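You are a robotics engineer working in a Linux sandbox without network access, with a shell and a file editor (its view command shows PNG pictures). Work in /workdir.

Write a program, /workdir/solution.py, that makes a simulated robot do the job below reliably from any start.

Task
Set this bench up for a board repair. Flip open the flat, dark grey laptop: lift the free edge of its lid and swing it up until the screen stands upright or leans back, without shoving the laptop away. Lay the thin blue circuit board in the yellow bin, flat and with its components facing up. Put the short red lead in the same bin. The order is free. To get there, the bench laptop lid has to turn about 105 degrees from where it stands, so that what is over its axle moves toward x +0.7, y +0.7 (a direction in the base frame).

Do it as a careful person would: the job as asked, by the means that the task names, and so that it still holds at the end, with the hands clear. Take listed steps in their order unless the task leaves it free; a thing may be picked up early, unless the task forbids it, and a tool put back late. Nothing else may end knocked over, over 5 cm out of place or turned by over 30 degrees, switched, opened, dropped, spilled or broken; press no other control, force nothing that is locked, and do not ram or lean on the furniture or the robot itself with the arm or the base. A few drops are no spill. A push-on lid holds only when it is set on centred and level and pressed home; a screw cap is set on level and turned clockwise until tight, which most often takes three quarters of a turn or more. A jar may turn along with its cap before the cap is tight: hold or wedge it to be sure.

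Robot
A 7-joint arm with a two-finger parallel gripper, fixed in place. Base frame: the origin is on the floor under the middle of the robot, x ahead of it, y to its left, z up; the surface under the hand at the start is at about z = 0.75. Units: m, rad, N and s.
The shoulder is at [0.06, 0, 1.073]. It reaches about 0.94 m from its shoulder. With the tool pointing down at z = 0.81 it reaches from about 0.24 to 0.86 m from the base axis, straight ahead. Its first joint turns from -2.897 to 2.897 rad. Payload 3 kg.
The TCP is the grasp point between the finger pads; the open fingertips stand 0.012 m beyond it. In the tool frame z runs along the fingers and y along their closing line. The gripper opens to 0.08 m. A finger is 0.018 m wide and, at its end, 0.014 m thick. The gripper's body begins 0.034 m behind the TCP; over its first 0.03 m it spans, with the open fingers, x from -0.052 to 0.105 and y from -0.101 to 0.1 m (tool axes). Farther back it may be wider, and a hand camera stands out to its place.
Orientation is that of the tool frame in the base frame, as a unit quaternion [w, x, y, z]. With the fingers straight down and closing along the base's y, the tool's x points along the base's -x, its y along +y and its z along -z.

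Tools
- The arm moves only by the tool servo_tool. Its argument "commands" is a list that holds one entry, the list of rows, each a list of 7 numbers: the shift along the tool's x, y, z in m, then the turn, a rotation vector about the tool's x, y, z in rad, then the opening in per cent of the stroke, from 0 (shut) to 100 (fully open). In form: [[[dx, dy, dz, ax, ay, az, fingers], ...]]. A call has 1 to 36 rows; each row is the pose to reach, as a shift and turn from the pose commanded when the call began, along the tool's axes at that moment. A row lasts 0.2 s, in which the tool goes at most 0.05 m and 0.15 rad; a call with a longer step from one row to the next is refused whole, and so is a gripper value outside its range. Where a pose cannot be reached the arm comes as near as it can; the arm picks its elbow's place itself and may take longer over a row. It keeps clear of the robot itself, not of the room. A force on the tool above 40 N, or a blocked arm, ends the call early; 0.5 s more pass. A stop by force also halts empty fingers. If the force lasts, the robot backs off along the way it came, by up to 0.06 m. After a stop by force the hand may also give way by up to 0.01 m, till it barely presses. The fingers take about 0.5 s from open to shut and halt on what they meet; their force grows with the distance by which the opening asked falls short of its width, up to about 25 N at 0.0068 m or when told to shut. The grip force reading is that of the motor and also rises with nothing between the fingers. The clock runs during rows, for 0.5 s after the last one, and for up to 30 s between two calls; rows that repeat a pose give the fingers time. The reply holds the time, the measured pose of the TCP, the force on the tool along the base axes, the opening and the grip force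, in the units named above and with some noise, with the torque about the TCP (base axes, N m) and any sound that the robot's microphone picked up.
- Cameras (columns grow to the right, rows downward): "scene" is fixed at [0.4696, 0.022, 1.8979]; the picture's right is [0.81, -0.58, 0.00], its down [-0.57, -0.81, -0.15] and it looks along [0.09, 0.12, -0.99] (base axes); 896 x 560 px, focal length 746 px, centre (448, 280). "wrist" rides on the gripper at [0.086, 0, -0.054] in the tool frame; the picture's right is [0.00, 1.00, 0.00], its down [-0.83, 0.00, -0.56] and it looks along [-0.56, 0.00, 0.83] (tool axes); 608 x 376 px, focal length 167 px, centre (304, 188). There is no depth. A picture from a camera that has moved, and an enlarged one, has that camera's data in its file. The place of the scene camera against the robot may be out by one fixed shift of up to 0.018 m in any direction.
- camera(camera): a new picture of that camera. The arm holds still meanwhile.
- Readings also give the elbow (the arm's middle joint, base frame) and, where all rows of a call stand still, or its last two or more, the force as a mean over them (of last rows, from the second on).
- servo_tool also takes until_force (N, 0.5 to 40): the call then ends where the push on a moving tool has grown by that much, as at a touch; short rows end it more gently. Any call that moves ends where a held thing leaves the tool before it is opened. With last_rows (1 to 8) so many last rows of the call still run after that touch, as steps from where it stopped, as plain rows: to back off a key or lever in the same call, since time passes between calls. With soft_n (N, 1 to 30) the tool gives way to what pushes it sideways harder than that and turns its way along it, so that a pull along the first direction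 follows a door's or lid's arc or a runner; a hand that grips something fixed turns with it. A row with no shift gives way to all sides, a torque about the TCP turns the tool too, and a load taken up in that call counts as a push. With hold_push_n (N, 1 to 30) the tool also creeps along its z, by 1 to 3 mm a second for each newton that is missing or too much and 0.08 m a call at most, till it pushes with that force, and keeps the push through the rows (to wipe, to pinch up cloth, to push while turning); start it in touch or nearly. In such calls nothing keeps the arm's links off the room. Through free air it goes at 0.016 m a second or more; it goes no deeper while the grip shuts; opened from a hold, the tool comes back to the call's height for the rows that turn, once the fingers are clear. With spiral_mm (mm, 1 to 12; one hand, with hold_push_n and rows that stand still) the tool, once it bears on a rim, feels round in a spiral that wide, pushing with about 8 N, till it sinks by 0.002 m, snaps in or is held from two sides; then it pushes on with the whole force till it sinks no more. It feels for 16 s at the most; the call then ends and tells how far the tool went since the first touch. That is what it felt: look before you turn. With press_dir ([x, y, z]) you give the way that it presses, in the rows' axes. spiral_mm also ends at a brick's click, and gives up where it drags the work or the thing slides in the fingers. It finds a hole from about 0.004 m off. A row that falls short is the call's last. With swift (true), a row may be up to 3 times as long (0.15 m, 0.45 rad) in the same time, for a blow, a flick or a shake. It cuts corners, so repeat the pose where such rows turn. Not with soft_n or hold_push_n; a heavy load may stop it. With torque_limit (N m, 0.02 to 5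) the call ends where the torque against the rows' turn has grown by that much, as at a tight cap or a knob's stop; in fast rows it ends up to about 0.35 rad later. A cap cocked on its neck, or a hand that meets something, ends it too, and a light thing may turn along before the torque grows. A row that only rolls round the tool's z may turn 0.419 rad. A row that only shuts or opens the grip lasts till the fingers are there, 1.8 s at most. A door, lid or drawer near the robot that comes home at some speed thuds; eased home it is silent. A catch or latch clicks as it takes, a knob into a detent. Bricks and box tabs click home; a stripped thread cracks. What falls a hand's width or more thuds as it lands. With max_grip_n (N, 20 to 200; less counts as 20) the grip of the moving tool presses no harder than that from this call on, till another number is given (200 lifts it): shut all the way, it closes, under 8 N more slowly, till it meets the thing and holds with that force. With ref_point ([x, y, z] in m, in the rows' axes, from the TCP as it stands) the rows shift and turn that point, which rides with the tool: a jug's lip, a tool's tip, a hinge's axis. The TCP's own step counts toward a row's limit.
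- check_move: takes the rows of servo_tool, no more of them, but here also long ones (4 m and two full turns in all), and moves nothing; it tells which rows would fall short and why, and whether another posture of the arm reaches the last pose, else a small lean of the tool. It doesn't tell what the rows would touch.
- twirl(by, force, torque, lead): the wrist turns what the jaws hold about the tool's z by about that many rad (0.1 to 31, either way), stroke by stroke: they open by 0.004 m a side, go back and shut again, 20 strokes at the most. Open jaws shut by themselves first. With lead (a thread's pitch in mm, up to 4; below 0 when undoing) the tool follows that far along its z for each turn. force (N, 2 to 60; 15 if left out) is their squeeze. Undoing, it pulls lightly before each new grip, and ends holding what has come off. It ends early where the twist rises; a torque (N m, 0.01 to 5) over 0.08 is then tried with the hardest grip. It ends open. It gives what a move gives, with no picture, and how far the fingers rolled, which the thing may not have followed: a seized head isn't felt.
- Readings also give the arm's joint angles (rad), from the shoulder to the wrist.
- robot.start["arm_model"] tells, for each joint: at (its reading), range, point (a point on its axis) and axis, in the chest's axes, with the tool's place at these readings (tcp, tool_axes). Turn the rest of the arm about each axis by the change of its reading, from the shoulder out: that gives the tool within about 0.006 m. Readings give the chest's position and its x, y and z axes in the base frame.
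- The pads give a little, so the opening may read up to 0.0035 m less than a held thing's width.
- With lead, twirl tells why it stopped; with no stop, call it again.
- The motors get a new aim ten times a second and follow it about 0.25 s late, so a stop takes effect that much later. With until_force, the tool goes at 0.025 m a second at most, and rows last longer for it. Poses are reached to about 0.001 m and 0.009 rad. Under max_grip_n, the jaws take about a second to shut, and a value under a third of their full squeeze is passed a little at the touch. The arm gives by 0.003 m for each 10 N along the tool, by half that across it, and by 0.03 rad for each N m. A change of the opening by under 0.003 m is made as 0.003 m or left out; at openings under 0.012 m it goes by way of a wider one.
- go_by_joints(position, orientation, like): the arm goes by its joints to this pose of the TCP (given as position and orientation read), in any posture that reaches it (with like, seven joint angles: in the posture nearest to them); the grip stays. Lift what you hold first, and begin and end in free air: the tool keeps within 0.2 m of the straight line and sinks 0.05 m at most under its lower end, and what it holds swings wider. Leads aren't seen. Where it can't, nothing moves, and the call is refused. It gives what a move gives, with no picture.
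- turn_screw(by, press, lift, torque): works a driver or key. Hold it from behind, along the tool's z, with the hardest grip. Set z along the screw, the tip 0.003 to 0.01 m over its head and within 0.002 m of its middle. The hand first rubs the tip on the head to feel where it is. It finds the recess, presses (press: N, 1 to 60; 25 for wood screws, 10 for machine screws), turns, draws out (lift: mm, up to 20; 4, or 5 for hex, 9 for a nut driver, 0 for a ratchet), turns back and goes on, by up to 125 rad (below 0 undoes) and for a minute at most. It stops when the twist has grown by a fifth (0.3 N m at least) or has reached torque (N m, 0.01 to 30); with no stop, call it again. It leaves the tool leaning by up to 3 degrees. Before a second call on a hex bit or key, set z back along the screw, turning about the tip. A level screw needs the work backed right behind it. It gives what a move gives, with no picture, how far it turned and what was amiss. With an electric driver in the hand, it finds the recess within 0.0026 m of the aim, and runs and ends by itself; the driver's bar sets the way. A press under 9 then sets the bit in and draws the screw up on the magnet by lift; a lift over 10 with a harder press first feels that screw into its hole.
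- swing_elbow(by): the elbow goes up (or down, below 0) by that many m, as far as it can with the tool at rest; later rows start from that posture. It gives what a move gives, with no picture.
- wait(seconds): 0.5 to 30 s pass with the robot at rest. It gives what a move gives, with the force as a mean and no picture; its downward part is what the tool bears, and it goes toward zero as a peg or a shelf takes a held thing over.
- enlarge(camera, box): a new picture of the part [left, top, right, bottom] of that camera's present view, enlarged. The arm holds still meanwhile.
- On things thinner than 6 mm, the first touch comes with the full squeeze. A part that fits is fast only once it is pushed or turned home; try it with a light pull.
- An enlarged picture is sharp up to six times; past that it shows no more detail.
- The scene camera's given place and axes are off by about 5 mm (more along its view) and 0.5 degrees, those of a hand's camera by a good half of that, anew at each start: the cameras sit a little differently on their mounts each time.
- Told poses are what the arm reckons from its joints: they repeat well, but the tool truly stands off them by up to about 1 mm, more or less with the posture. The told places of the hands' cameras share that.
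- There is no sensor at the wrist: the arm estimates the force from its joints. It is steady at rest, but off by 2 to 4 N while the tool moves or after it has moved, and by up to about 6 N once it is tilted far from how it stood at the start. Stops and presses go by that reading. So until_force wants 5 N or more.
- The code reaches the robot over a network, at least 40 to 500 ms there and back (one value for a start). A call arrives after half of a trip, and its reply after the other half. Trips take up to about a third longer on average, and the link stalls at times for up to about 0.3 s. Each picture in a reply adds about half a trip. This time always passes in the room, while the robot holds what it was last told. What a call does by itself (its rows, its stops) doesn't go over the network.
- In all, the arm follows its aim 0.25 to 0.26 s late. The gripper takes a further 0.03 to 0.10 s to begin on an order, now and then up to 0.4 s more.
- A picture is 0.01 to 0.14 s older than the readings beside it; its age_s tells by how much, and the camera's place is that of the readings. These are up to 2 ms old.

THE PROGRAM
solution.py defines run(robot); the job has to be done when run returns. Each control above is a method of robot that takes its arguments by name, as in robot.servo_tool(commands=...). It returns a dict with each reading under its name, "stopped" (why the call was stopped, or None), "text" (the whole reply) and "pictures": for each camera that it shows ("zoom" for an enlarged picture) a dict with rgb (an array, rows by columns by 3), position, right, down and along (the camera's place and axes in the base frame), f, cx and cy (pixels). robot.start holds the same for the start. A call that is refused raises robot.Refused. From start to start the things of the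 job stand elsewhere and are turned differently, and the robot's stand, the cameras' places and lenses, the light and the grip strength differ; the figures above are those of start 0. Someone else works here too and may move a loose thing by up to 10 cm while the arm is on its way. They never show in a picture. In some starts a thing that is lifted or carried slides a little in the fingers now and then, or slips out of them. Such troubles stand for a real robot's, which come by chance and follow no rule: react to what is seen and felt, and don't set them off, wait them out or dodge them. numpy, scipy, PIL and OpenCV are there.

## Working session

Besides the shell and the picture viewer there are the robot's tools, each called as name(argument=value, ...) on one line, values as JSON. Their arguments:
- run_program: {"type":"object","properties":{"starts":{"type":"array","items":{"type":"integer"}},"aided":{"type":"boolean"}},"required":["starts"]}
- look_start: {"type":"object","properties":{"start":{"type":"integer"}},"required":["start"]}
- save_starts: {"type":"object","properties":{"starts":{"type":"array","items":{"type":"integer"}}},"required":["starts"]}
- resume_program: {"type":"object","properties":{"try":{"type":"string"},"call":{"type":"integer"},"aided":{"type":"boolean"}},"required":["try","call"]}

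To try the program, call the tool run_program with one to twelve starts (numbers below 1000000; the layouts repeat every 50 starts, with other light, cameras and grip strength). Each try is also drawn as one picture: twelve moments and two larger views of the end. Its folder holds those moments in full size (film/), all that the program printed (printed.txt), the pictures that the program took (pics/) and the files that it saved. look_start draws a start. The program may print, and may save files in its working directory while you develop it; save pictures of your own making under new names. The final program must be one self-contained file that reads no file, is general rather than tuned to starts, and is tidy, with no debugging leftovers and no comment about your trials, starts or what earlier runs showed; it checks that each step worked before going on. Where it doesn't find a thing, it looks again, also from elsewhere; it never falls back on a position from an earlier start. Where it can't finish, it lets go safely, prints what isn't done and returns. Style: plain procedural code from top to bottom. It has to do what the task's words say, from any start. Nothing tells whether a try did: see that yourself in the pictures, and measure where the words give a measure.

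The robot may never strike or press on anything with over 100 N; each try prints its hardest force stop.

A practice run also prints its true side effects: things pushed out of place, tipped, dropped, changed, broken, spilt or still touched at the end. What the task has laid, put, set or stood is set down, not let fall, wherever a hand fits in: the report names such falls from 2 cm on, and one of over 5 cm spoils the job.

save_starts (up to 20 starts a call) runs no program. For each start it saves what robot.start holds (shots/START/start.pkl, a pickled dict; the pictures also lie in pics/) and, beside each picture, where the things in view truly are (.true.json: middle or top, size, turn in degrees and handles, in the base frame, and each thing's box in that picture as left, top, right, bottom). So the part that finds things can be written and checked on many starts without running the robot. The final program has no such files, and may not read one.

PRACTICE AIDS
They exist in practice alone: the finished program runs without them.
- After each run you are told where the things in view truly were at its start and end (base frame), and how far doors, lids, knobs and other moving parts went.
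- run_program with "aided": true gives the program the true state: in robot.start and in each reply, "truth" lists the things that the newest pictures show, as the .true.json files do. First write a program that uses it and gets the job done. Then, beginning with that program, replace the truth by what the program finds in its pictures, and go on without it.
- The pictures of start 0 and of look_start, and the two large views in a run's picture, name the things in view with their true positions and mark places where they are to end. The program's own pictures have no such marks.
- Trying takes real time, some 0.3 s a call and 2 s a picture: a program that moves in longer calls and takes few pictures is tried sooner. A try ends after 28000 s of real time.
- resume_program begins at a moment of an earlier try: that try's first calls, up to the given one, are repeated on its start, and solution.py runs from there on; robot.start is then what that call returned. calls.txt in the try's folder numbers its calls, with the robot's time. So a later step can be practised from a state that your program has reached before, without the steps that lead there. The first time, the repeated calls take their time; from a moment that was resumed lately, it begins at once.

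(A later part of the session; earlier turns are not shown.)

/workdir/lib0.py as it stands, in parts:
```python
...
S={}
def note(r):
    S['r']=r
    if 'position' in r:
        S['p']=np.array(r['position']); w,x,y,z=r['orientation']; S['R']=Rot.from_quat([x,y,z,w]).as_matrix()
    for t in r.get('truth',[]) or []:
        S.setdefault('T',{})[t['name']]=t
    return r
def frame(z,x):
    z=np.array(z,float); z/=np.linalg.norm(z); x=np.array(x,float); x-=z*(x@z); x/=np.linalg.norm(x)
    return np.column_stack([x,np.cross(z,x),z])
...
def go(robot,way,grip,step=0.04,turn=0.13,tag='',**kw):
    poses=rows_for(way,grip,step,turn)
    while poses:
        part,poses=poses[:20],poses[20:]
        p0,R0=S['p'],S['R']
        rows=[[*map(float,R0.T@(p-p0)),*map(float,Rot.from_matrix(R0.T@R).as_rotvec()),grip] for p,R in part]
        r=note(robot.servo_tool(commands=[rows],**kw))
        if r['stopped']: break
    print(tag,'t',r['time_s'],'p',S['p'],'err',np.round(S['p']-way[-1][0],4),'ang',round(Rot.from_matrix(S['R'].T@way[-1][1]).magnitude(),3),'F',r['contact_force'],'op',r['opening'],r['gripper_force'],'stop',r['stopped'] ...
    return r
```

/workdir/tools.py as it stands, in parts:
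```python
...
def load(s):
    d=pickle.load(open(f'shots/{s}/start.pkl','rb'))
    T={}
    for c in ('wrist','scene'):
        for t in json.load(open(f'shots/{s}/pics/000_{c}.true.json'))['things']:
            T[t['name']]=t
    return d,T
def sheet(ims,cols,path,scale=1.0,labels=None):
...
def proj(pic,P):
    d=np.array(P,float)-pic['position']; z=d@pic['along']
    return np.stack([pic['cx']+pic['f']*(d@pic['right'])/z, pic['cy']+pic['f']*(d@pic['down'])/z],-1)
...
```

```bash
cd /workdir; cat >> tools.py <<'E'
def ortho(pic,o,e1,e2,r1,r2,res):
    a=np.arange(r1[0],r1[1],res); b=np.arange(r2[0],r2[1],res)
    P=o+a[:,None,None]*e1+b[None,:,None]*e2
    xy=proj(pic,P).astype(np.float32)-0.5
    xy[((P-pic['position'])@pic['along'])<0.01]=-10
    return cv2.remap(pic['rgb'],xy[...,0],xy[...,1],cv2.INTER_LINEAR)
def lapframe(T):
    lid=T['bench laptop lid']; c=np.array(lid['centre']); u=np.array(lid['pivot'])-c; u[2]=0
    a=round(np.arctan2(u[1],u[0])/(np.pi/4))*np.pi/4; u=np.array([np.cos(a),np.sin(a),0]); c[2]=0.75
    return c,u,np.array([-u[1],u[0],0])
E
python3 -c "
from tools import *
ims=[]
for s in range(20):
    d,T=load(s); c,u,v=lapframe(T); e=[]
    for cam in ('scene','wrist'):
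        im=ortho(d['pictures'][cam],c,u,v,(-0.4,0.0),(-0.8,-0.2),0.002).astype(float)
        ok=im.sum(2)>150; g=np.log((im[...,0]+1)/(im[...,2]+1)); D=np.where(ok[4:]&ok[:-4],np.clip(g[4:]-g[:-4],-.1,.1),0).mean(1); e.append(round(-0.4+0.002*(D.argmax()+2),3))
    f=lambda P:np.round([(np.array(P)-c)@u,(np.array(P)-c)@v],3)
    ua=np.degrees(np.arctan2(u[1],u[0]))
    B=T['motor driver board'];Ld=T['red spliced lead']
    rr=lambda P:round(np.hypot(P[0]-0.06,P[1]),2)
    print(s,'edge',*e,'shoulder',f([0.06,0,0]),'board',f(B['centre']),(B['yaw']-ua)%360,rr(B['centre']),'lead',f(Ld['centre']),(Ld['yaw']-ua)%180,rr(Ld['centre']),'bin',rr(T['yellow parts bin 901']['top']))
    ims.append(ortho(d['pictures']['scene'],c,-u,-v,(-0.35,0.3),(-0.35,1.0),0.003))
sheet(ims,4,'pics/a.png',1,list(range(20)))
"

```

```text
0 edge -0.182 -0.168 shoulder [-0.477 -0.05 ] board [-0.1   -0.292] 20.0 0.45 lead [ 0.134 -0.681] 176.0 0.88 bin 0.68
1 edge -0.176 -0.166 shoulder [-0.478 -0.025] board [-0.013 -0.548] 353.0 0.7 lead [-0.071 -0.764] 58.0 0.84 bin 0.69
2 edge -0.234 -0.23 shoulder [-0.564 -0.04 ] board [-0.174 -0.415] 354.0 0.54 lead [ 0.126 -0.562] 73.0 0.87 bin 0.77
3 edge -0.208 -0.21 shoulder [-0.566 -0.082] board [-0.134 -0.42 ] 77.0 0.55 lead [ 0.224 -0.506] 157.0 0.9 bin 0.75
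4 edge -0.176 -0.172 shoulder [-0.62  -0.006] board [-0.088 -0.299] 132.0 0.61 lead [ 0.048 -0.493] 119.0 0.83 bin 0.83
5 edge -0.182 -0.174 shoulder [-0.528 -0.099] board [-0.103 -0.366] 222.0 0.5 lead [ 0.049 -0.542] 121.0 0.73 bin 0.71
6 edge -0.17 -0.17 shoulder [-0.528  0.008] board [-0.048 -0.238] 190.0 0.54 lead [ 0.136 -0.511] 77.0 0.84 bin 0.75
7 edge -0.106 -0.124 shoulder [-0.472 -0.132] board [-0.07  -0.466] 207.0 0.52 lead [-0.004 -0.605] 126.0 0.67 bin 0.65
8 edge -0.164 -0.178 shoulder [-0.51   0.123] board [ 0.008 -0.549] 250.0 0.85 lead [-0.139 -0.533] 75.0 0.75 bin 0.79
9 edge -0.176 -0.172 shoulder [-0.478 -0.175] board [-0.128 -0.339] 170.0 0.39 lead [ 0.    -0.341] 79.0 0.51 bin 0.65
10 edge -0.138 -0.14 shoulder [-0.498 -0.082] board [-0.052 -0.396] 134.0 0.54 lead [-0.024 -0.569] 141.0 0.68 bin 0.69
11 edge -0.166 -0.178 shoulder [-0.528  0.156] board [-0.124 -0.261] 83.0 0.58 lead [ 0.072 -0.479] 136.0 0.87 bin 0.82
12 edge -0.168 -0.172 shoulder [-0.478 -0.083] board [ 0.095 -0.492] 278.0 0.7 lead [ 0.011 -0.505] 109.0 0.65 bin 0.67
13 edge -0.174 -0.174 shoulder [-0.578 -0.162] board [-0.125 -0.385] 43.0 0.5 lead [-0.085 -0.518] 160.0 0.61 bin 0.75
14 edge -0.158 -0.16 shoulder [-0.528 -0.034] board [-0.043 -0.357] 71.0 0.58 lead [-0.104 -0.661] 51.0 0.76 bin 0.73
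15 edge -0.166 -0.176 shoulder [-0.528  0.066] board [-0.121 -0.305] 341.0 0.55 lead [ 0.125 -0.457] 150.0 0.84 bin 0.77
16 edge -0.166 -0.17 shoulder [-0.578  0.018] board [-0.11  -0.363] 163.0 0.6 lead [ 0.083 -0.457] 47.0 0.81 bin 0.8
17 edge -0.17 -0.176 shoulder [-0.578 -0.175] board [-0.105 -0.39 ] 242.0 0.52 lead [-0.043 -0.501] 27.0 0.63 bin 0.75
18 edge -0.11 -0.12 shoulder [-0.472 -0.032] board [-0.038 -0.256] 35.0 0.49 lead [-0.052 -0.706] 96.0 0.79 bin 0.68
19 edge -0.174 -0.176 shoulder [-0.56 -0.11] board [-0.044 -0.362] 227.0 0.57 lead [ 0.042 -0.673] 112.0 0.82 bin 0.74
```

View /workdir/pics/a.png

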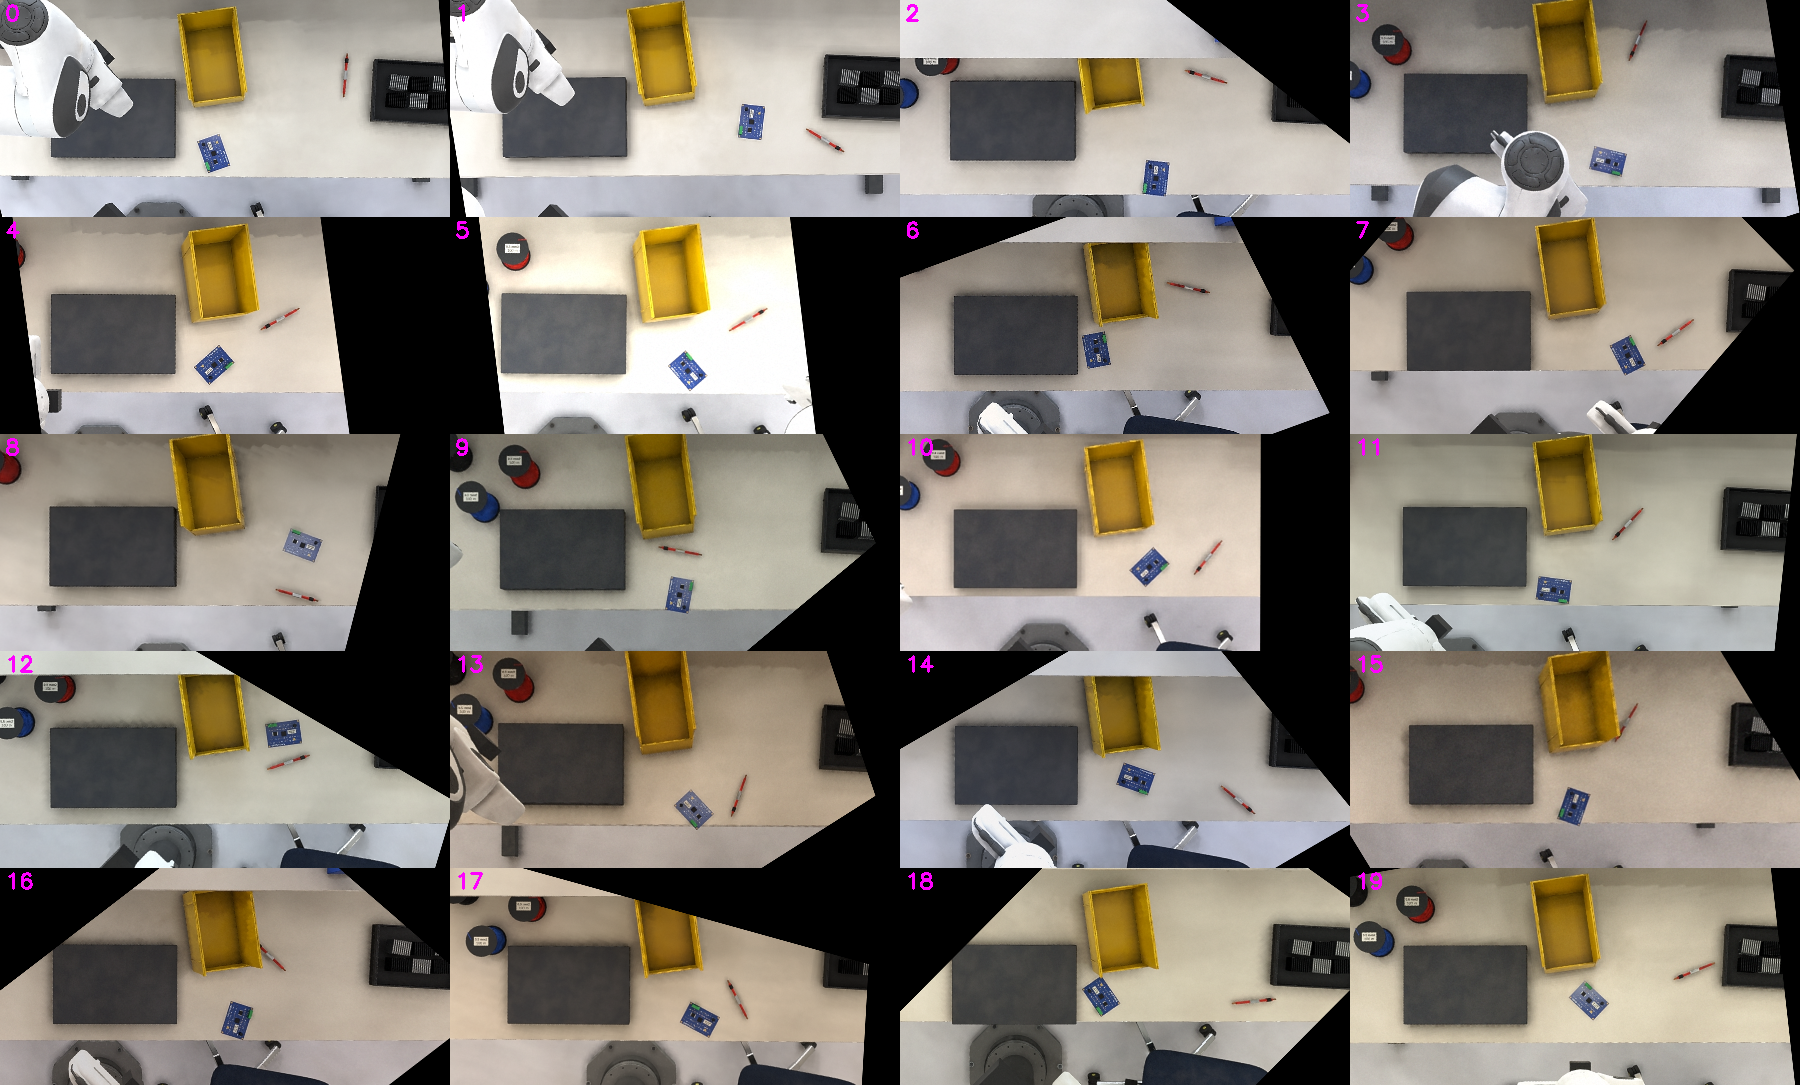

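```bash
cd /workdir; cat >> tools.py <<'E'
def rpic(path):
    p={k:(np.array(v) if isinstance(v,list) else v) for k,v in json.load(open(path[:-4]+'.json')).items()}; p['rgb']=np.ascontiguousarray(cv2.imread(path)[:,:,::-1]); return p
E
python3 -c "
from tools import *
p=rpic('runs/002_start2/pics/006_zoom.png'); q=rpic('runs/002_start2/pics/011_zoom.png')
a=ortho(p,np.array([0.509,0.22,0.79]),np.array([0,0,-1.]),np.array([0,1.,0]),(0,0.045),(-0.03,0.01),0.0001)
b=ortho(q,np.array([0.509,0.22,0.79]),np.array([0,0,-1.]),np.array([1.,0,0]),(0,0.045),(-0.01,0.03),0.0001)
ims=[]
for m in (a,b):
    m=(255*(m/255.)**0.5).astype(np.uint8).copy()
    for z in range(0,45,2): cv2.putText(m,'-%d'%(790-z),(180,z*10+4),0,0.4,(255,0,0),1)
    ims.append(m)
sheet(ims,2,'pics/a.png')"

```

```text
(no output)
```

View /workdir/pics/a.png

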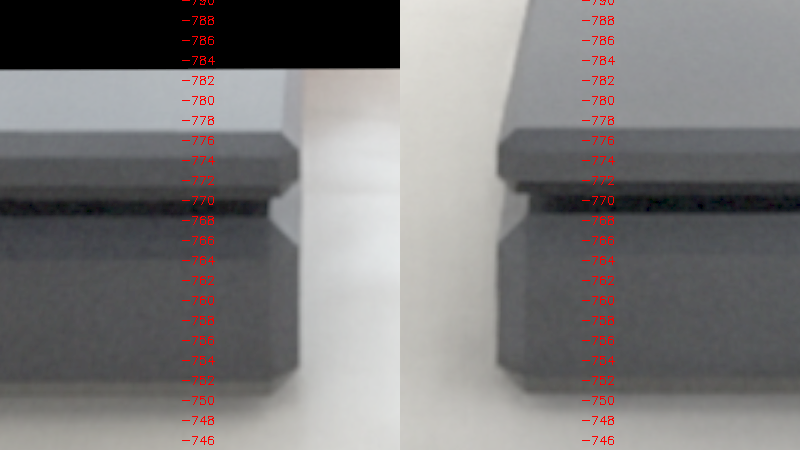

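```bash
cd /workdir; cat > body.py <<'E'
up=np.array([0,0,1.])
def hd(deg): a=np.radians(deg); return np.array([np.cos(a),np.sin(a),0])
def tilted(x,deg): a=np.radians(deg); return frame(-up*np.cos(a)+x*np.sin(a),x)
def run(robot):
    note(robot.start); T=S['T']
    def see():
        note(robot.camera(camera='wrist')); print('   truth',[(t['name'][:9],t.get('centre'),t.get('yaw'),t.get('tilt'),t.get('now')) for t in S['r']['truth'] if 'centre' in t])
    c=np.array(T['yellow parts bin 901']['top']); c[2]=0.75; A=hd(T['yellow parts bin 901']['yaw']+90); Sd=np.cross(up,A)
    for name,off,op,a in (('motor driver board',0.032,100,-0.02),('red spliced lead',0.04,40,-0.072)):
        B=T[name]; b=np.array(B['centre']); x=hd(B['yaw'])
        if x@Sd>0: x=-x
        R=tilted(x,3); g=b+off*x; g[2]=0.762
        go(robot,[(g+0.1*up,R)],op); go(robot,[(g+0.008*up,R)],op); go(robot,[(g+0.008*up,R)],op)
        go(robot,[(g-0.005*up,R)],op,step=0.001,until_force=5,tag='touch')
        p=S['p']+0.0005*up
        go(robot,[(p,R)],op,tag='back'); see()
        go(robot,[(p,R)]*3,0,tag='shut'); see()
        go(robot,[(p+0.03*up,R)],0,step=0.01,tag='lift'); see()
        R2=tilted(-Sd,15); q=c+a*A-0.04*Sd+0.034*up
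        go(robot,[(p+0.15*up,R),(q+0.13*up,R2)],0); go(robot,[(q+0.13*up,R2)],0); see()
        go(robot,[(q,R2)],0,step=0.01,until_force=6,tag='down'); see(); robot.enlarge(camera='scene',box=[340,40,660,240])
        go(robot,[(S['p'],R2)]*3,100 if op==100 else 20,tag='open'); see()
        go(robot,[(q+0.13*up,R2)],100 if op==100 else 20,step=0.02); see()
    lid=T['bench laptop lid']; h=np.array(lid['handles'][0]); pv=np.array(lid['pivot']); u=pv-h; u[2]=0; u/=np.linalg.norm(u); v=np.cross(up,u)
    a=np.radians(50); R=frame(u*np.cos(a)-up*np.sin(a),-v)
    sg=-np.sign(R[2,1]); k=R@np.array([0,sg*0.04,0.012]); e=pv-0.23*u
    e[2]=0.77
    go(robot,[(e-0.02*u-k+0.1*up,R)],100)
    for z in (0.774,0.772,0.771,0.770,0.769,0.768,0.766):
        e[2]=z
        go(robot,[(e-0.006*u-k,R)],100);go(robot,[(e-0.006*u-k,R)],100)
        go(robot,[(e+0.008*u-k,R)],100,step=0.001,until_force=5,tag='probe')
        print('corner',z,S['p']+S['R']@np.array([0,sg*0.04,0.012])-e); see()
    go(robot,[(e-0.02*u-k,R)],100)
E
sed -i "s/'stop',r\['stopped'\])/'stop',(r['stopped'] or '')[:70])/" lib0.py; cat lib0.py body.py > solution.py
```

```text
(no output)
```

run_program(starts=[19], aided=true)

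```text
start 19: the program crashed; ended at 40 s after 28 calls; force stops 0; side effects: none; picture: runs/004_start19/film.png
truly, at the start (base frame, m): bench laptop lid middle [0.62, 0.11, 0.774], turned to -0.0 degrees (shut 0.0, open 125.0); motor driver board middle [0.576, -0.252, 0.756], turned -133.0 degrees; yellow parts bin 901 top [0.78, -0.18, 0.754], turned -82.0 degrees; red spliced lead middle [0.662, -0.563, 0.755], turned -68.0 degrees
truly, at the end (base frame, m): bench laptop lid middle [0.62, 0.11, 0.774], turned to -0.0 degrees (shut 0.0, open 125.0); motor driver board middle [0.762, -0.195, 0.76], turned -82.0 degrees; yellow parts bin 901 top [0.78, -0.18, 0.754], turned -82.0 degrees; red spliced lead middle [0.662, -0.563, 0.755], turned -68.0 degrees; heat sink middle [0.678, -0.715, 0.766], turned -94.0 degrees; heat sink middle [0.728, -0.719, 0.766], turned -99.0 degrees; heat sink middle [0.675, -0.777, 0.766], turned -95.0 degrees; black antistatic tray middle [0.7, -0.78, 0.762], turned -93.0 degrees; heat sink middle [0.725, -0.782, 0.766], turned -93.0 degrees; heat sink middle [0.673, -0.839, 0.766], turned -89.0 degrees; yellow parts bin middle [0.78, -0.18, 0.81], turned -82.0 degrees; blue parts bin middle [1.009, -0.566, 1.11], turned -89.0 degrees
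truly, parts that move: bench laptop lid turns from 0 (shut) to 125 (open) degrees: -0 at the start, -0 to -0 on the way, -0 at the end
d splic', [0.662, -0.563, 0.755], -68.0, 0, None), ('yellow pa', [0.78, -0.18, 0.81], -82.0, 0, None), ('bench lap', [0.62, 0.11, 0.759], -90.0, 0, None)]
down t 23.8 p [ 0.7656 -0.223   0.7844] err [-0.0002 -0.0006  0.0004] ang 0.001 F [-1.2, -0.2, -0.3] op 0.069 30.4 stop 
   truth [('bench lap', [0.62, 0.11, 0.774], None, None, -0.0), ('motor dri', [0.761, -0.193, 0.771], -82.0, 12, None), ('red splic', [0.662, -0.563, 0.755], -68.0, 0, None), ('yellow pa', [0.78, -0.18, 0.81], -82.0, 0, None), ('bench lap', [0.62, 0.11, 0.759], -90.0, 0, None)]
open t 25.9 p [ 0.7657 -0.223   0.7837] err [ 0.0001  0.     -0.0007] ang 0.001 F [-1.2, 0.0, -0.2] op 0.08 0.0 stop 
   truth [('bench lap', [0.62, 0.11, 0.774], None, None, -0.0), ('motor dri', [0.762, -0.195, 0.76], -82.0, 0, None), ('red splic', [0.662, -0.563, 0.755], -68.0, 0, None), ('yellow pa', [0.78, -0.18, 0.81], -82.0, 0, None), ('bench lap', [0.62, 0.11, 0.759], -90.0, 0, None)]
 t 28.5 p [ 0.7645 -0.2217  0.9142] err [-0.0013  0.0007  0.0002] ang 0.001 F [-0.6, 0.6, 0.5] op 0.08 0.1 stop 
   truth [('bench lap', [0.62, 0.11, 0.774], None, None, -0.0), ('motor dri', [0.762, -0.195, 0.76], -82.0, 0, None), ('red splic', [0.662, -0.563, 0.755], -68.0, 0, None), ('yellow pa', [0.78, -0.18, 0.81], -82.0, 0, None), ('bench lap', [0.62, 0.11, 0.759], -90.0, 0, None)]
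 t 31.7 p [ 0.6947 -0.5259  0.8732] err [0.0177 0.0742 0.0112] ang 0.063 F [-0.4, 0.5, -0.1] op 0.0316 0.0 stop 
 t 32.6 p [ 0.6933 -0.5274  0.8702] err [0.0163 0.0727 0.1002] ang 0.063 F [-0.5, 0.1, 0.5] op 0.0316 0.0 stop 
 t 33.6 p [ 0.6917 -0.529   0.8667] err [0.0147 0.0711 0.0967] ang 0.062 F [-1.5, -0.6, 0.0] op 0.0316 0.1 stop 
Traceback (most recent call last):
  File "solution.py", line 46, in run
    go(robot,[(g-0.005*up,R)],op,step=0.001,until_force=5,tag='touch')
    ~~^^^^^^^^^^^^^^^^^^^^^^^^^^^^^^^^^^^^^^^^^^^^^^^^^^^^^^^^^^^^^^^^
  File "solution.py", line 29, in go
    r=note(robot.servo_tool(commands=[rows],**kw))
           ~~~~~~~~~~~~~~~~^^^^^^^^^^^^^^^^^^^^^^
Refused: row 1 steps farther than a row can; nothing moved
```

```bash
cd /workdir; sed -E "s/\('(bench|yellow|red)[^)]*\),? ?//g" runs/004_start19/printed.txt | head -22 | cut -c1-200
```

```text
 t 2.9 p [ 0.5547 -0.2756  0.8617] err [ 0.0005 -0.0002 -0.0003] ang 0.006 F [0.8, -0.2, -0.7] op 0.08 0.0 stop 
 t 4.3 p [ 0.5545 -0.2758  0.7703] err [ 0.0003 -0.0004  0.0003] ang 0.002 F [1.6, -0.2, -0.2] op 0.08 0.2 stop 
 t 5.2 p [ 0.554  -0.2749  0.7701] err [-0.0002  0.0005  0.0001] ang 0.01 F [1.6, -0.4, -0.3] op 0.08 0.0 stop 
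touch t 8.2 p [ 0.5539 -0.2754  0.763 ] err [-0.0003  0.      0.006 ] ang 0.003 F [0.7, 0.5, 0.6] op 0.08 0.1 stop stopped in row 11: the force on the tool changed by as much as was ask
back t 9.1 p [ 0.5537 -0.2752  0.7632] err [-0.0002  0.0002 -0.0003] ang 0.007 F [1.1, 0.2, 0.1] op 0.08 0.1 stop 
   truth [('motor dri', [0.576, -0.252, 0.756], -133.0, 0, None), ]
shut t 10.9 p [ 0.5537 -0.2757  0.7634] err [-0.0002 -0.0003 -0.0001] ang 0.007 F [0.2, 0.4, 0.2] op 0.069 29.9 stop 
   truth [('motor dri', [0.576, -0.252, 0.757], -133.0, 1, None), ]
lift t 12.9 p [ 0.5536 -0.2754  0.7944] err [-0.0003  0.      0.0009] ang 0.002 F [0.3, -0.7, -0.3] op 0.069 30.3 stop 
   truth [('motor dri', [0.576, -0.252, 0.787], -134.0, 0, None), ]
 t 16.3 p [ 0.7665 -0.2211  0.913 ] err [ 0.0007  0.0013 -0.001 ] ang 0.002 F [0.0, -0.5, -1.8] op 0.069 29.8 stop 
 t 17.3 p [ 0.7661 -0.223   0.9139] err [ 0.0003 -0.0006 -0.0001] ang 0.001 F [0.2, -0.4, -1.5] op 0.069 30.4 stop 
   truth [('motor dri', [0.762, -0.193, 0.9], -82.0, 12, None), ]
down t 23.8 p [ 0.7656 -0.223   0.7844] err [-0.0002 -0.0006  0.0004] ang 0.001 F [-1.2, -0.2, -0.3] op 0.069 30.4 stop 
   truth [('motor dri', [0.761, -0.193, 0.771], -82.0, 12, None), ]
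open t 25.9 p [ 0.7657 -0.223   0.7837] err [ 0.0001  0.     -0.0007] ang 0.001 F [-1.2, 0.0, -0.2] op 0.08 0.0 stop 
   truth [('motor dri', [0.762, -0.195, 0.76], -82.0, 0, None), ]
 t 28.5 p [ 0.7645 -0.2217  0.9142] err [-0.0013  0.0007  0.0002] ang 0.001 F [-0.6, 0.6, 0.5] op 0.08 0.1 stop 
   truth [('motor dri', [0.762, -0.195, 0.76], -82.0, 0, None), ]
 t 31.7 p [ 0.6947 -0.5259  0.8732] err [0.0177 0.0742 0.0112] ang 0.063 F [-0.4, 0.5, -0.1] op 0.0316 0.0 stop 
 t 32.6 p [ 0.6933 -0.5274  0.8702] err [0.0163 0.0727 0.1002] ang 0.063 F [-0.5, 0.1, 0.5] op 0.0316 0.0 stop 
 t 33.6 p [ 0.6917 -0.529   0.8667] err [0.0147 0.0711 0.0967] ang 0.062 F [-1.5, -0.6, 0.0] op 0.0316 0.1 stop 
```

```bash
cd /workdir; cat > body.py <<'E'
up=np.array([0,0,1.])
def run(robot):
    note(robot.start); T=S['T']
    def see():
        note(robot.camera(camera='wrist')); print('   truth',[(t.get('centre'),t.get('yaw'),t.get('now')) for t in S['r']['truth'] if 'lap' in t['name']])
    lid=T['bench laptop lid']; h=np.array(lid['handles'][0]); pv=np.array(lid['pivot']); u=pv-h; u[2]=0; u/=np.linalg.norm(u); v=np.cross(up,u)
    a=np.radians(50); R=frame(u*np.cos(a)-up*np.sin(a),-v)
    sg=-np.sign(R[2,1]); kk=np.array([0,sg*0.04,0.012]); k=R@kk; e=pv-0.23*u
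    e[2]=0.77
    go(robot,[(e-0.02*u-k+0.1*up,R)],100)
    for z in (0.775,0.773,0.772,0.771,0.770,0.769,0.768,0.766):
        e[2]=z
        go(robot,[(e-0.006*u-k,R)],100);go(robot,[(e-0.006*u-k,R)],100)
        go(robot,[(e+0.008*u-k,R)],100,step=0.001,until_force=5,tag='probe')
        print('corner',z,np.round(S['p']+S['R']@kk-e,4),S['r']['contact_force']); 
    see()
    e[2]=0.7695
    go(robot,[(e-0.006*u-k,R)],100);go(robot,[(e-0.006*u-k,R)],100)
    r=go(robot,[(e+0.008*u-k,R)],100,step=0.001,until_force=5,tag='probe'); print(r['text'])
    c0=S['p']+S['R']@kk+0.001*u
    def arc(d): return pv+Rot.from_rotvec(v*np.radians(d)).apply(c0-pv)
    for d0,d1 in ((0,1),(1,3),(3,8),(8,15),(15,25)):
        go(robot,[(arc(d)-k,R) for d in np.linspace(d0,d1,10)],100,tag='arc %d'%d1); see()
    go(robot,[(S['p']-0.03*u,R)],100); see(); robot.wait(seconds=5); see()
    go(robot,[(S['p']+0.1*up,R)],100)
    go(robot,[([0.55,-0.4,0.95],frame(-up,-u))],100)
    r=go(robot,[([0.65,-0.65,0.95],frame(-up,-u))],100); print(r['text'])
    r=robot.servo_tool(commands=[[[0.04,0,0,0,0,0,100]]]); print(r['text'])
E
cat lib0.py body.py > solution.py
```

```text
(no output)
```

run_program(starts=[19], aided=true)

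```text
start 19: the program ran to its end; ended at 76 s after 60 calls; force stops 0; side effects: none; picture: runs/005_start19/film.png
truly, at the start (base frame, m): bench laptop lid middle [0.62, 0.11, 0.774], turned to -0.0 degrees (shut 0.0, open 125.0); motor driver board middle [0.576, -0.252, 0.756], turned -133.0 degrees; yellow parts bin 901 top [0.78, -0.18, 0.754], turned -82.0 degrees; red spliced lead middle [0.662, -0.563, 0.755], turned -68.0 degrees
truly, at the end (base frame, m): bench laptop lid middle [0.62, 0.11, 0.774], turned to -0.0 degrees (shut 0.0, open 125.0); motor driver board middle [0.576, -0.252, 0.756], turned -133.0 degrees; yellow parts bin 901 top [0.78, -0.18, 0.754], turned -82.0 degrees; red spliced lead middle [0.662, -0.563, 0.755], turned -68.0 degrees; heat sink middle [0.678, -0.715, 0.766], turned -94.0 degrees; heat sink middle [0.728, -0.719, 0.766], turned -99.0 degrees; yellow parts bin middle [0.78, -0.18, 0.81], turned -82.0 degrees; heat sink middle [0.675, -0.777, 0.766], turned -95.0 degrees; black antistatic tray middle [0.7, -0.78, 0.762], turned -93.0 degrees; heat sink middle [0.725, -0.782, 0.766], turned -93.0 degrees
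truly, parts that move: bench laptop lid turns from 0 (shut) to 125 (open) degrees: -0 at the start, -0 to -0 on the way, -0 at the end
th [([0.62, 0.11, 0.774], None, -0.0), ([0.62, 0.11, 0.759], -90.0, None)]
arc 3 t 53.9 p [0.5343 0.1142 0.8243] err [-0.0007  0.0006 -0.0127] ang 0.056 F [-0.4, -0.1, -1.8] op 0.08 0.0 stop 
   truth [([0.62, 0.11, 0.774], None, -0.0), ([0.62, 0.11, 0.759], -90.0, None)]
arc 8 t 55.3 p [0.5345 0.1147 0.8264] err [-0.004   0.0011 -0.0299] ang 0.053 F [0.0, 0.1, -1.9] op 0.08 0.0 stop 
   truth [([0.62, 0.11, 0.774], None, -0.0), ([0.62, 0.11, 0.759], -90.0, None)]
arc 15 t 56.6 p [0.5382 0.1144 0.8472] err [-0.0079  0.0008 -0.0355] ang 0.024 F [-0.3, 0.9, -1.6] op 0.08 0.0 stop 
   truth [([0.62, 0.11, 0.774], None, -0.0), ([0.62, 0.11, 0.759], -90.0, None)]
arc 25 t 59.8 p [0.5623 0.1133 0.9184] err [-0.0002 -0.0003  0.0001] ang 0.008 F [-0.8, 0.3, -0.7] op 0.08 0.0 stop 
   truth [([0.62, 0.11, 0.774], None, -0.0), ([0.62, 0.11, 0.759], -90.0, None)]
 t 61.2 p [0.5324 0.1132 0.9184] err [ 0.0001 -0.0001  0.    ] ang 0.005 F [-0.1, 0.3, -0.5] op 0.08 0.1 stop 
   truth [([0.62, 0.11, 0.774], None, -0.0), ([0.62, 0.11, 0.759], -90.0, None)]
   truth [([0.62, 0.11, 0.774], None, -0.0), ([0.62, 0.11, 0.759], -90.0, None)]
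 t 69.5 p [0.5321 0.1137 1.019 ] err [-0.0003  0.0005  0.0006] ang 0.004 F [-0.4, 0.6, -2.2] op 0.08 0.1 stop 
 t 73.0 p [ 0.5513 -0.3999  0.9492] err [ 0.0013  0.0001 -0.0008] ang 0.007 F [-0.1, 0.0, 0.0] op 0.08 0.0 stop 
 t 74.8 p [ 0.5658 -0.4342  0.9497] err [-0.0842  0.2158 -0.0003] ang 0.003 F [-1.1, -0.9, -0.1] op 0.08 0.1 stop 
time_s: 74.8
position: [0.5658, -0.4342, 0.9497]
orientation: [-0.001, -0.001, 1.0, 0.0]
contact_force: [-1.1, -0.9, -0.1]
torque: [-0.06, 0.15, 0.13]
opening: 0.08
gripper_force: 0.1
joint angles: [-2.859, -1.342, 1.576, 1.623, 1.342, 1.555, -1.339]
elbow: [0.379, 0.0071, 1.1441]
out of reach, approached as far as the arm can: row 2 (row 2: joint 1 at its end (1 is at the shoulder); short by 0.04 m and 0.0 rad)
joints allow a turn about the tool's z of: [3.316, -2.269]
chest position: [-0.0001, 0.0, 1.0729]
chest axes: [[1.0, 0.0001, 0.0], [-0.0001, 1.0, 0.0], [0.0, 0.0, 1.0]]
time_s: 75.8
position: [0.5256, -0.4338, 0.9503]
orientation: [0.001, -0.002, 1.0, 0.0]
contact_force: [-0.4, 0.3, -0.7]
torque: [-0.2, 0.03, 0.08]
opening: 0.08
gripper_force: 0.1
joint angles: [-2.81, -1.323, 1.562, 1.758, 1.326, 1.532, -1.426]
elbow: [0.3759, 0.0219, 1.1511]
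joints allow a turn about the tool's z of: [3.491, -2.269]
chest position: [-0.0, 0.0, 1.0729]
chest axes: [[1.0, 0.0, 0.0], [0.0, 1.0, 0.0], [0.0, 0.0, 1.0]]
```

```bash
cd /workdir; grep -v -E "^( t |probe|chest|torque|elbow)" runs/005_start19/printed.txt | cut -c1-330
```

```text
corner 0.775 [-0.0086  0.0015  0.0509] [-0.5, 1.0, 0.1]
corner 0.773 [-0.0036  0.0026  0.0408] [-1.2, 1.0, -1.3]
corner 0.772 [-0.0013  0.0028  0.0361] [-1.9, 1.2, -1.0]
corner 0.771 [0.001  0.0036 0.0323] [-0.9, 2.6, -0.9]
corner 0.77 [0.0021 0.003  0.0287] [-1.3, 1.2, -0.4]
corner 0.769 [0.0031 0.0041 0.0269] [-0.8, 0.2, -1.8]
corner 0.768 [0.0031 0.0035 0.0264] [-1.2, 0.9, -1.0]
corner 0.766 [0.004  0.0035 0.0263] [-1.5, 0.2, -1.4]
   truth [([0.62, 0.11, 0.774], None, -0.0), ([0.62, 0.11, 0.759], -90.0, None)]
time_s: 51.5
position: [0.5343, 0.1142, 0.8242]
orientation: [0.214, -0.667, 0.672, -0.239]
contact_force: [-0.4, -0.1, -1.8]
opening: 0.08
gripper_force: 0.1
joint angles: [-2.152, -0.553, 2.494, 2.691, 0.021, -0.578, -1.073]
out of reach, approached as far as the arm can: row 1 (row 1: joint 6 at its end (1 is at the shoulder); short by 0.019 m and 0.052 rad)
joints allow a turn about the tool's z of: [3.316, -2.793]
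arc 1 t 52.5 p [0.5343 0.1142 0.8244] err [ 0.0002  0.0006 -0.0048] ang 0.056 F [-0.4, 0.0, -1.8] op 0.08 0.2 stop 
   truth [([0.62, 0.11, 0.774], None, -0.0), ([0.62, 0.11, 0.759], -90.0, None)]
arc 3 t 53.9 p [0.5343 0.1142 0.8243] err [-0.0007  0.0006 -0.0127] ang 0.056 F [-0.4, -0.1, -1.8] op 0.08 0.0 stop 
   truth [([0.62, 0.11, 0.774], None, -0.0), ([0.62, 0.11, 0.759], -90.0, None)]
arc 8 t 55.3 p [0.5345 0.1147 0.8264] err [-0.004   0.0011 -0.0299] ang 0.053 F [0.0, 0.1, -1.9] op 0.08 0.0 stop 
   truth [([0.62, 0.11, 0.774], None, -0.0), ([0.62, 0.11, 0.759], -90.0, None)]
arc 15 t 56.6 p [0.5382 0.1144 0.8472] err [-0.0079  0.0008 -0.0355] ang 0.024 F [-0.3, 0.9, -1.6] op 0.08 0.0 stop 
   truth [([0.62, 0.11, 0.774], None, -0.0), ([0.62, 0.11, 0.759], -90.0, None)]
arc 25 t 59.8 p [0.5623 0.1133 0.9184] err [-0.0002 -0.0003  0.0001] ang 0.008 F [-0.8, 0.3, -0.7] op 0.08 0.0 stop 
   truth [([0.62, 0.11, 0.774], None, -0.0), ([0.62, 0.11, 0.759], -90.0, None)]
   truth [([0.62, 0.11, 0.774], None, -0.0), ([0.62, 0.11, 0.759], -90.0, None)]
   truth [([0.62, 0.11, 0.774], None, -0.0), ([0.62, 0.11, 0.759], -90.0, None)]
time_s: 74.8
position: [0.5658, -0.4342, 0.9497]
orientation: [-0.001, -0.001, 1.0, 0.0]
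contact_force: [-1.1, -0.9, -0.1]
opening: 0.08
gripper_force: 0.1
joint angles: [-2.859, -1.342, 1.576, 1.623, 1.342, 1.555, -1.339]
out of reach, approached as far as the arm can: row 2 (row 2: joint 1 at its end (1 is at the shoulder); short by 0.04 m and 0.0 rad)
joints allow a turn about the tool's z of: [3.316, -2.269]
time_s: 75.8
position: [0.5256, -0.4338, 0.9503]
orientation: [0.001, -0.002, 1.0, 0.0]
contact_force: [-0.4, 0.3, -0.7]
opening: 0.08
gripper_force: 0.1
joint angles: [-2.81, -1.323, 1.562, 1.758, 1.326, 1.532, -1.426]
joints allow a turn about the tool's z of: [3.491, -2.269]
```

```bash
cd /workdir; cat > kin.py <<'E'
from tools import *
from scipy.spatial.transform import Rotation as Rot
d,T=load(0); M=d['arm_model']; AT=np.array(M['at']); PT=np.array(M['point'])+d['chest position']; AX=np.array(M['axis']); AX/=np.linalg.norm(AX,axis=1)[:,None]; RG=np.array(M['range']); TCP=np.array(M['tcp'])+d['chest position']; TR=np.array(M['tool_axes']).T
up=np.array([0,0,1.])
def fk(q):
    R=np.eye(3); t=np.zeros(3); P=[];A=[]
    for i in range(7):
        P.append(R@PT[i]+t); A.append(R@AX[i])
        Q=cv2.Rodrigues(AX[i]*(q[i]-AT[i]))[0]; t=t+R@(PT[i]-Q@PT[i]); R=R@Q
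    return R@TCP+t,R@TR,np.array(P),np.array(A)
def ik(p,R,q,fix3=False,m=0.05,n=60):
    q=np.array(q,float)
    for it in range(n):
        pp,RR,P,A=fk(q); e=np.r_[p-pp,0.3*Rot.from_matrix(R@RR.T).as_rotvec()]
        if np.linalg.norm(e)<3e-4: return q
        J=np.vstack([np.cross(A,pp-P).T,0.3*A.T])
        if fix3: J[:,2]=0
        dq=J.T@np.linalg.solve(J@J.T+1e-4*np.eye(6),e); dq*=min(1,0.4/np.abs(dq).max())
        q=np.clip(q+dq,RG[:,0]+m,RG[:,1]-m)
    return None
def frame(z,x):
    z=np.array(z,float); z/=np.linalg.norm(z); x=np.array(x,float); x-=z*(x@z); x/=np.linalg.norm(x)
    return np.column_stack([x,np.cross(z,x),z])
E
python3 -c "
from kin import *
print(fk([-2.152, -0.553, 2.494, 2.691, 0.021, -0.578, -1.073])[0]); print(fk(np.zeros(7))[2],fk(np.zeros(7))[0])
u=np.array([1.,0,0]);v=np.array([0,1.,0])
for du in (0.357,0.415,0.465):
  for dv in (0,0.14,0.25):
    out=[]
    for q3 in (-1.5,-1,-0.5,0,0.5,1,1.5):
        best=None
        for al in range(0,55,5):
            a=np.radians(al); ok=None
            for sx in (1,-1):
                R=frame(u*np.sin(a)-up*np.cos(a),sx*v); sg=-np.sign(R[0,1]); p=np.array([0.06+du,dv,0.77])-R@[0,sg*0.04,0.012]
                for q5 in (0,-1,1):
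                    q=ik(p,R,[np.arctan2(dv,du)-q3*.8,0.5,q3,2.5,q5,0,-sx*-1.5],True)
                    if q is not None: ok=q;break
                if ok is not None: break
            if ok is None: break
            best=al
        out.append(best)
    print(du,dv,out)
"

```

```text
[0.5337 0.1146 0.8237]
[[ 0.06   -0.0001  1.0729]
 [ 0.06   -0.0001  1.0729]
 [ 0.06   -0.0001  1.3889]
 [ 0.1425 -0.0001  1.3889]
 [ 0.06   -0.0001  1.7728]
 [ 0.06   -0.0001  1.7728]
 [-0.0281 -0.0001  1.8799]] [-0.0281 -0.0001  1.9799]
0.357 0 [None, 35, 25, 20, 25, 35, None]
0.357 0.14 [None, 35, 50, 50, 50, 50, None]
0.357 0.25 [None, 50, 50, 50, 50, 50, None]
0.415 0 [None, 40, 30, 25, 30, 40, None]
0.415 0.14 [None, 40, 50, 50, 50, 50, None]
0.415 0.25 [None, 45, 50, 50, 50, 50, None]
0.465 0 [None, 45, 35, 30, 35, 45, None]
0.465 0.14 [None, 40, 35, 50, 50, 50, None]
0.465 0.25 [None, 45, 50, 50, 50, 50, None]
```

```bash
cd /workdir; cat > body.py <<'E'
up=np.array([0,0,1.])
def run(robot):
    note(robot.start); T=S['T']
    def see():
        note(robot.camera(camera='wrist')); print('   truth',[(t.get('centre'),t.get('yaw'),t.get('now')) for t in S['r']['truth'] if 'lap' in t['name']])
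    lid=T['bench laptop lid']; h=np.array(lid['handles'][0]); pv=np.array(lid['pivot']); u=pv-h; u[2]=0; u/=np.linalg.norm(u); v=np.cross(up,u)
    a=np.radians(70); R=frame(u*np.cos(a)-up*np.sin(a),-v)
    sg=-np.sign(R[2,1]); kk=np.array([0,sg*0.04,0.012]); k=R@kk; e=pv-0.23*u
    e[2]=0.77
    r=go(robot,[(e-0.006*u-k+0.1*up,R)],100); print(r['joint angles'])
    for z in (0.775,0.773,0.771,0.770,0.769,0.768,0.766):
        e[2]=z
        go(robot,[(e-0.005*u-k,R)],100);go(robot,[(e-0.005*u-k,R)],100)
        r=go(robot,[(e+0.006*u-k,R)],100,step=0.0006,until_force=5,tag='probe')
        print('corner',z,np.round(S['p']+S['R']@kk-e,4),S['r']['contact_force'],r['joint angles']); 
    see()
    e[2]=0.769
    go(robot,[(e-0.006*u-k,R)],100);go(robot,[(e-0.006*u-k,R)],100)
    r=go(robot,[(e+0.006*u-k,R)],100,step=0.0006,until_force=5,tag='probe'); print(r['stopped'])
    c0=S['p']+S['R']@kk+0.0007*u
    def arc(d): return pv+Rot.from_rotvec(v*np.radians(d)).apply(c0-pv)
    for d0,d1 in ((0,1),(1,3),(3,8),(8,15),(15,25)):
        go(robot,[(arc(d)-k,R) for d in np.linspace(d0,d1,10)],100,tag='arc %d'%d1); see()
    go(robot,[(S['p']-0.03*u,R)],100); see(); robot.wait(seconds=5); see()
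E
cat lib0.py body.py > solution.py
```

```text
(no output)
```

run_program(starts=[19], aided=true)

```text
start 19: the program ran to its end; ended at 75 s after 40 calls; force stops 0; side effects: none; picture: runs/006_start19/film.png
truly, at the start (base frame, m): bench laptop lid middle [0.62, 0.11, 0.774], turned to -0.0 degrees (shut 0.0, open 125.0); motor driver board middle [0.576, -0.252, 0.756], turned -133.0 degrees; yellow parts bin 901 top [0.78, -0.18, 0.754], turned -82.0 degrees; red spliced lead middle [0.662, -0.563, 0.755], turned -68.0 degrees
truly, at the end (base frame, m): bench laptop lid middle [0.621, 0.11, 0.774], turned to 0.2 degrees (shut 0.0, open 125.0); motor driver board middle [0.576, -0.252, 0.756], turned -133.0 degrees; yellow parts bin 901 top [0.78, -0.18, 0.754], turned -82.0 degrees; red spliced lead middle [0.662, -0.563, 0.755], turned -68.0 degrees; bench laptop middle [0.621, 0.11, 0.759], turned -90.0 degrees; blue wire spool middle [0.75, 0.37, 0.783], turned -90.0 degrees; red wire spool middle [0.85, 0.25, 0.783], turned -90.0 degrees; yellow parts bin middle [0.78, -0.18, 0.81], turned -82.0 degrees
truly, parts that move: bench laptop lid turns from 0 (shut) to 125 (open) degrees: -0 at the start, -0 to 0.2 on the way, 0.2 at the end
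0004 -0.0008] [-0.8, -0.4, -0.5] [0.552, 0.51, -0.504, 2.316, -1.646, -0.187, 0.253]
 t 39.5 p [0.5341 0.1105 0.7923] err [0.0006 0.0005 0.0013] ang 0.006 F [-0.9, -0.1, 0.1] op 0.08 0.0 stop 
 t 40.5 p [0.533  0.1097 0.7903] err [-0.0005 -0.0003 -0.0007] ang 0.01 F [-1.0, 0.2, 0.9] op 0.08 0.0 stop 
probe t 44.5 p [0.5394 0.1097 0.7895] err [-0.0051 -0.0003 -0.0015] ang 0.006 F [0.0, 1.0, -0.4] op 0.08 0.2 stop stopped in row 16: the force on the tool changed by as much as was ask
corner 0.766 [ 0.0008 -0.0002 -0.0013] [0.0, 1.0, -0.4] [0.536, 0.515, -0.492, 2.323, -1.595, -0.192, 0.201]
   truth [([0.621, 0.11, 0.774], None, -0.0), ([0.621, 0.11, 0.759], -90.0, None)]
 t 45.9 p [0.5322 0.1105 0.7952] err [-0.0003  0.0005  0.0012] ang 0.003 F [1.4, -0.8, -0.2] op 0.08 0.0 stop 
 t 46.9 p [0.533  0.1092 0.7941] err [ 0.0005 -0.0008  0.0001] ang 0.003 F [0.9, -0.5, -0.4] op 0.08 0.1 stop 
probe t 51.3 p [0.5395 0.1096 0.7929] err [-0.005  -0.0004 -0.0011] ang 0.002 F [1.1, -0.2, -0.6] op 0.08 0.1 stop stopped in row 18: the force on the tool changed by as much as was ask
stopped in row 18: the force on the tool changed by as much as was asked; the commanded pose now lies on the row's line, as far along as the tool got
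arc 1 t 54.0 p [0.5396 0.1104 0.797 ] err [-0.0005  0.0008  0.0001] ang 0.006 F [-1.7, -0.8, -2.0] op 0.08 0.0 stop 
   truth [([0.621, 0.11, 0.774], None, 0.1), ([0.621, 0.11, 0.759], -90.0, None)]
arc 3 t 57.3 p [0.5409 0.1096 0.8057] err [0.0006 0.     0.0008] ang 0.002 F [-0.4, 0.2, -1.1] op 0.08 0.0 stop 
   truth [([0.621, 0.11, 0.774], None, 0.2), ([0.621, 0.11, 0.759], -90.0, None)]
arc 8 t 60.4 p [0.5416 0.11   0.8248] err [-0.0002  0.0004  0.0001] ang 0.003 F [0.5, -0.3, -0.9] op 0.08 0.0 stop 
   truth [([0.621, 0.11, 0.774], None, 0.2), ([0.621, 0.11, 0.759], -90.0, None)]
arc 15 t 63.6 p [0.5471 0.1088 0.8517] err [ 0.0002 -0.0008 -0.0004] ang 0.003 F [0.1, 0.1, -0.3] op 0.08 0.0 stop 
   truth [([0.621, 0.11, 0.774], None, 0.2), ([0.621, 0.11, 0.759], -90.0, None)]
arc 25 t 66.8 p [0.5595 0.1092 0.8896] err [-0.0004 -0.0004 -0.0002] ang 0.011 F [-0.6, 0.5, -1.2] op 0.08 0.0 stop 
   truth [([0.621, 0.11, 0.774], None, 0.2), ([0.621, 0.11, 0.759], -90.0, None)]
 t 68.2 p [0.5294 0.1093 0.8906] err [-0.0001  0.0001  0.001 ] ang 0.006 F [0.4, 0.9, -0.2] op 0.08 0.1 stop 
   truth [([0.621, 0.11, 0.774], None, 0.2), ([0.621, 0.11, 0.759], -90.0, None)]
   truth [([0.621, 0.11, 0.774], None, 0.2), ([0.621, 0.11, 0.759], -90.0, None)]
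```

```bash
cd /workdir; grep -E "^(corner|stopped|\[)" runs/006_start19/printed.txt | cut -c1-330
```

```text
[-0.03, 0.084, 0.175, 2.623, -0.63, 0.112, -0.813]
corner 0.775 [ 0.0001  0.0003 -0.0003] [-0.1, -0.8, 0.2] [0.38, 0.436, -0.325, 2.386, -1.457, -0.096, 0.012]
corner 0.773 [ 0.      0.0006 -0.0007] [-0.7, 0.4, 0.7] [0.375, 0.447, -0.325, 2.379, -1.464, -0.106, 0.016]
corner 0.771 [ 0.0003  0.0005 -0.0009] [-1.5, 0.8, 0.2] [0.405, 0.461, -0.356, 2.37, -1.478, -0.122, 0.038]
corner 0.77 [ 0.001  -0.0004 -0.001 ] [-0.9, 0.6, 0.9] [0.449, 0.468, -0.394, 2.377, -1.435, -0.127, 0.009]
corner 0.769 [ 0.0002 -0.0006 -0.0008] [0.4, 0.3, -0.4] [0.634, 0.543, -0.588, 2.279, -1.745, -0.236, 0.387]
corner 0.768 [ 0.0001 -0.0004 -0.0008] [-0.8, -0.4, -0.5] [0.552, 0.51, -0.504, 2.316, -1.646, -0.187, 0.253]
corner 0.766 [ 0.0008 -0.0002 -0.0013] [0.0, 1.0, -0.4] [0.536, 0.515, -0.492, 2.323, -1.595, -0.192, 0.201]
stopped in row 18: the force on the tool changed by as much as was asked; the commanded pose now lies on the row's line, as far along as the tool got
```

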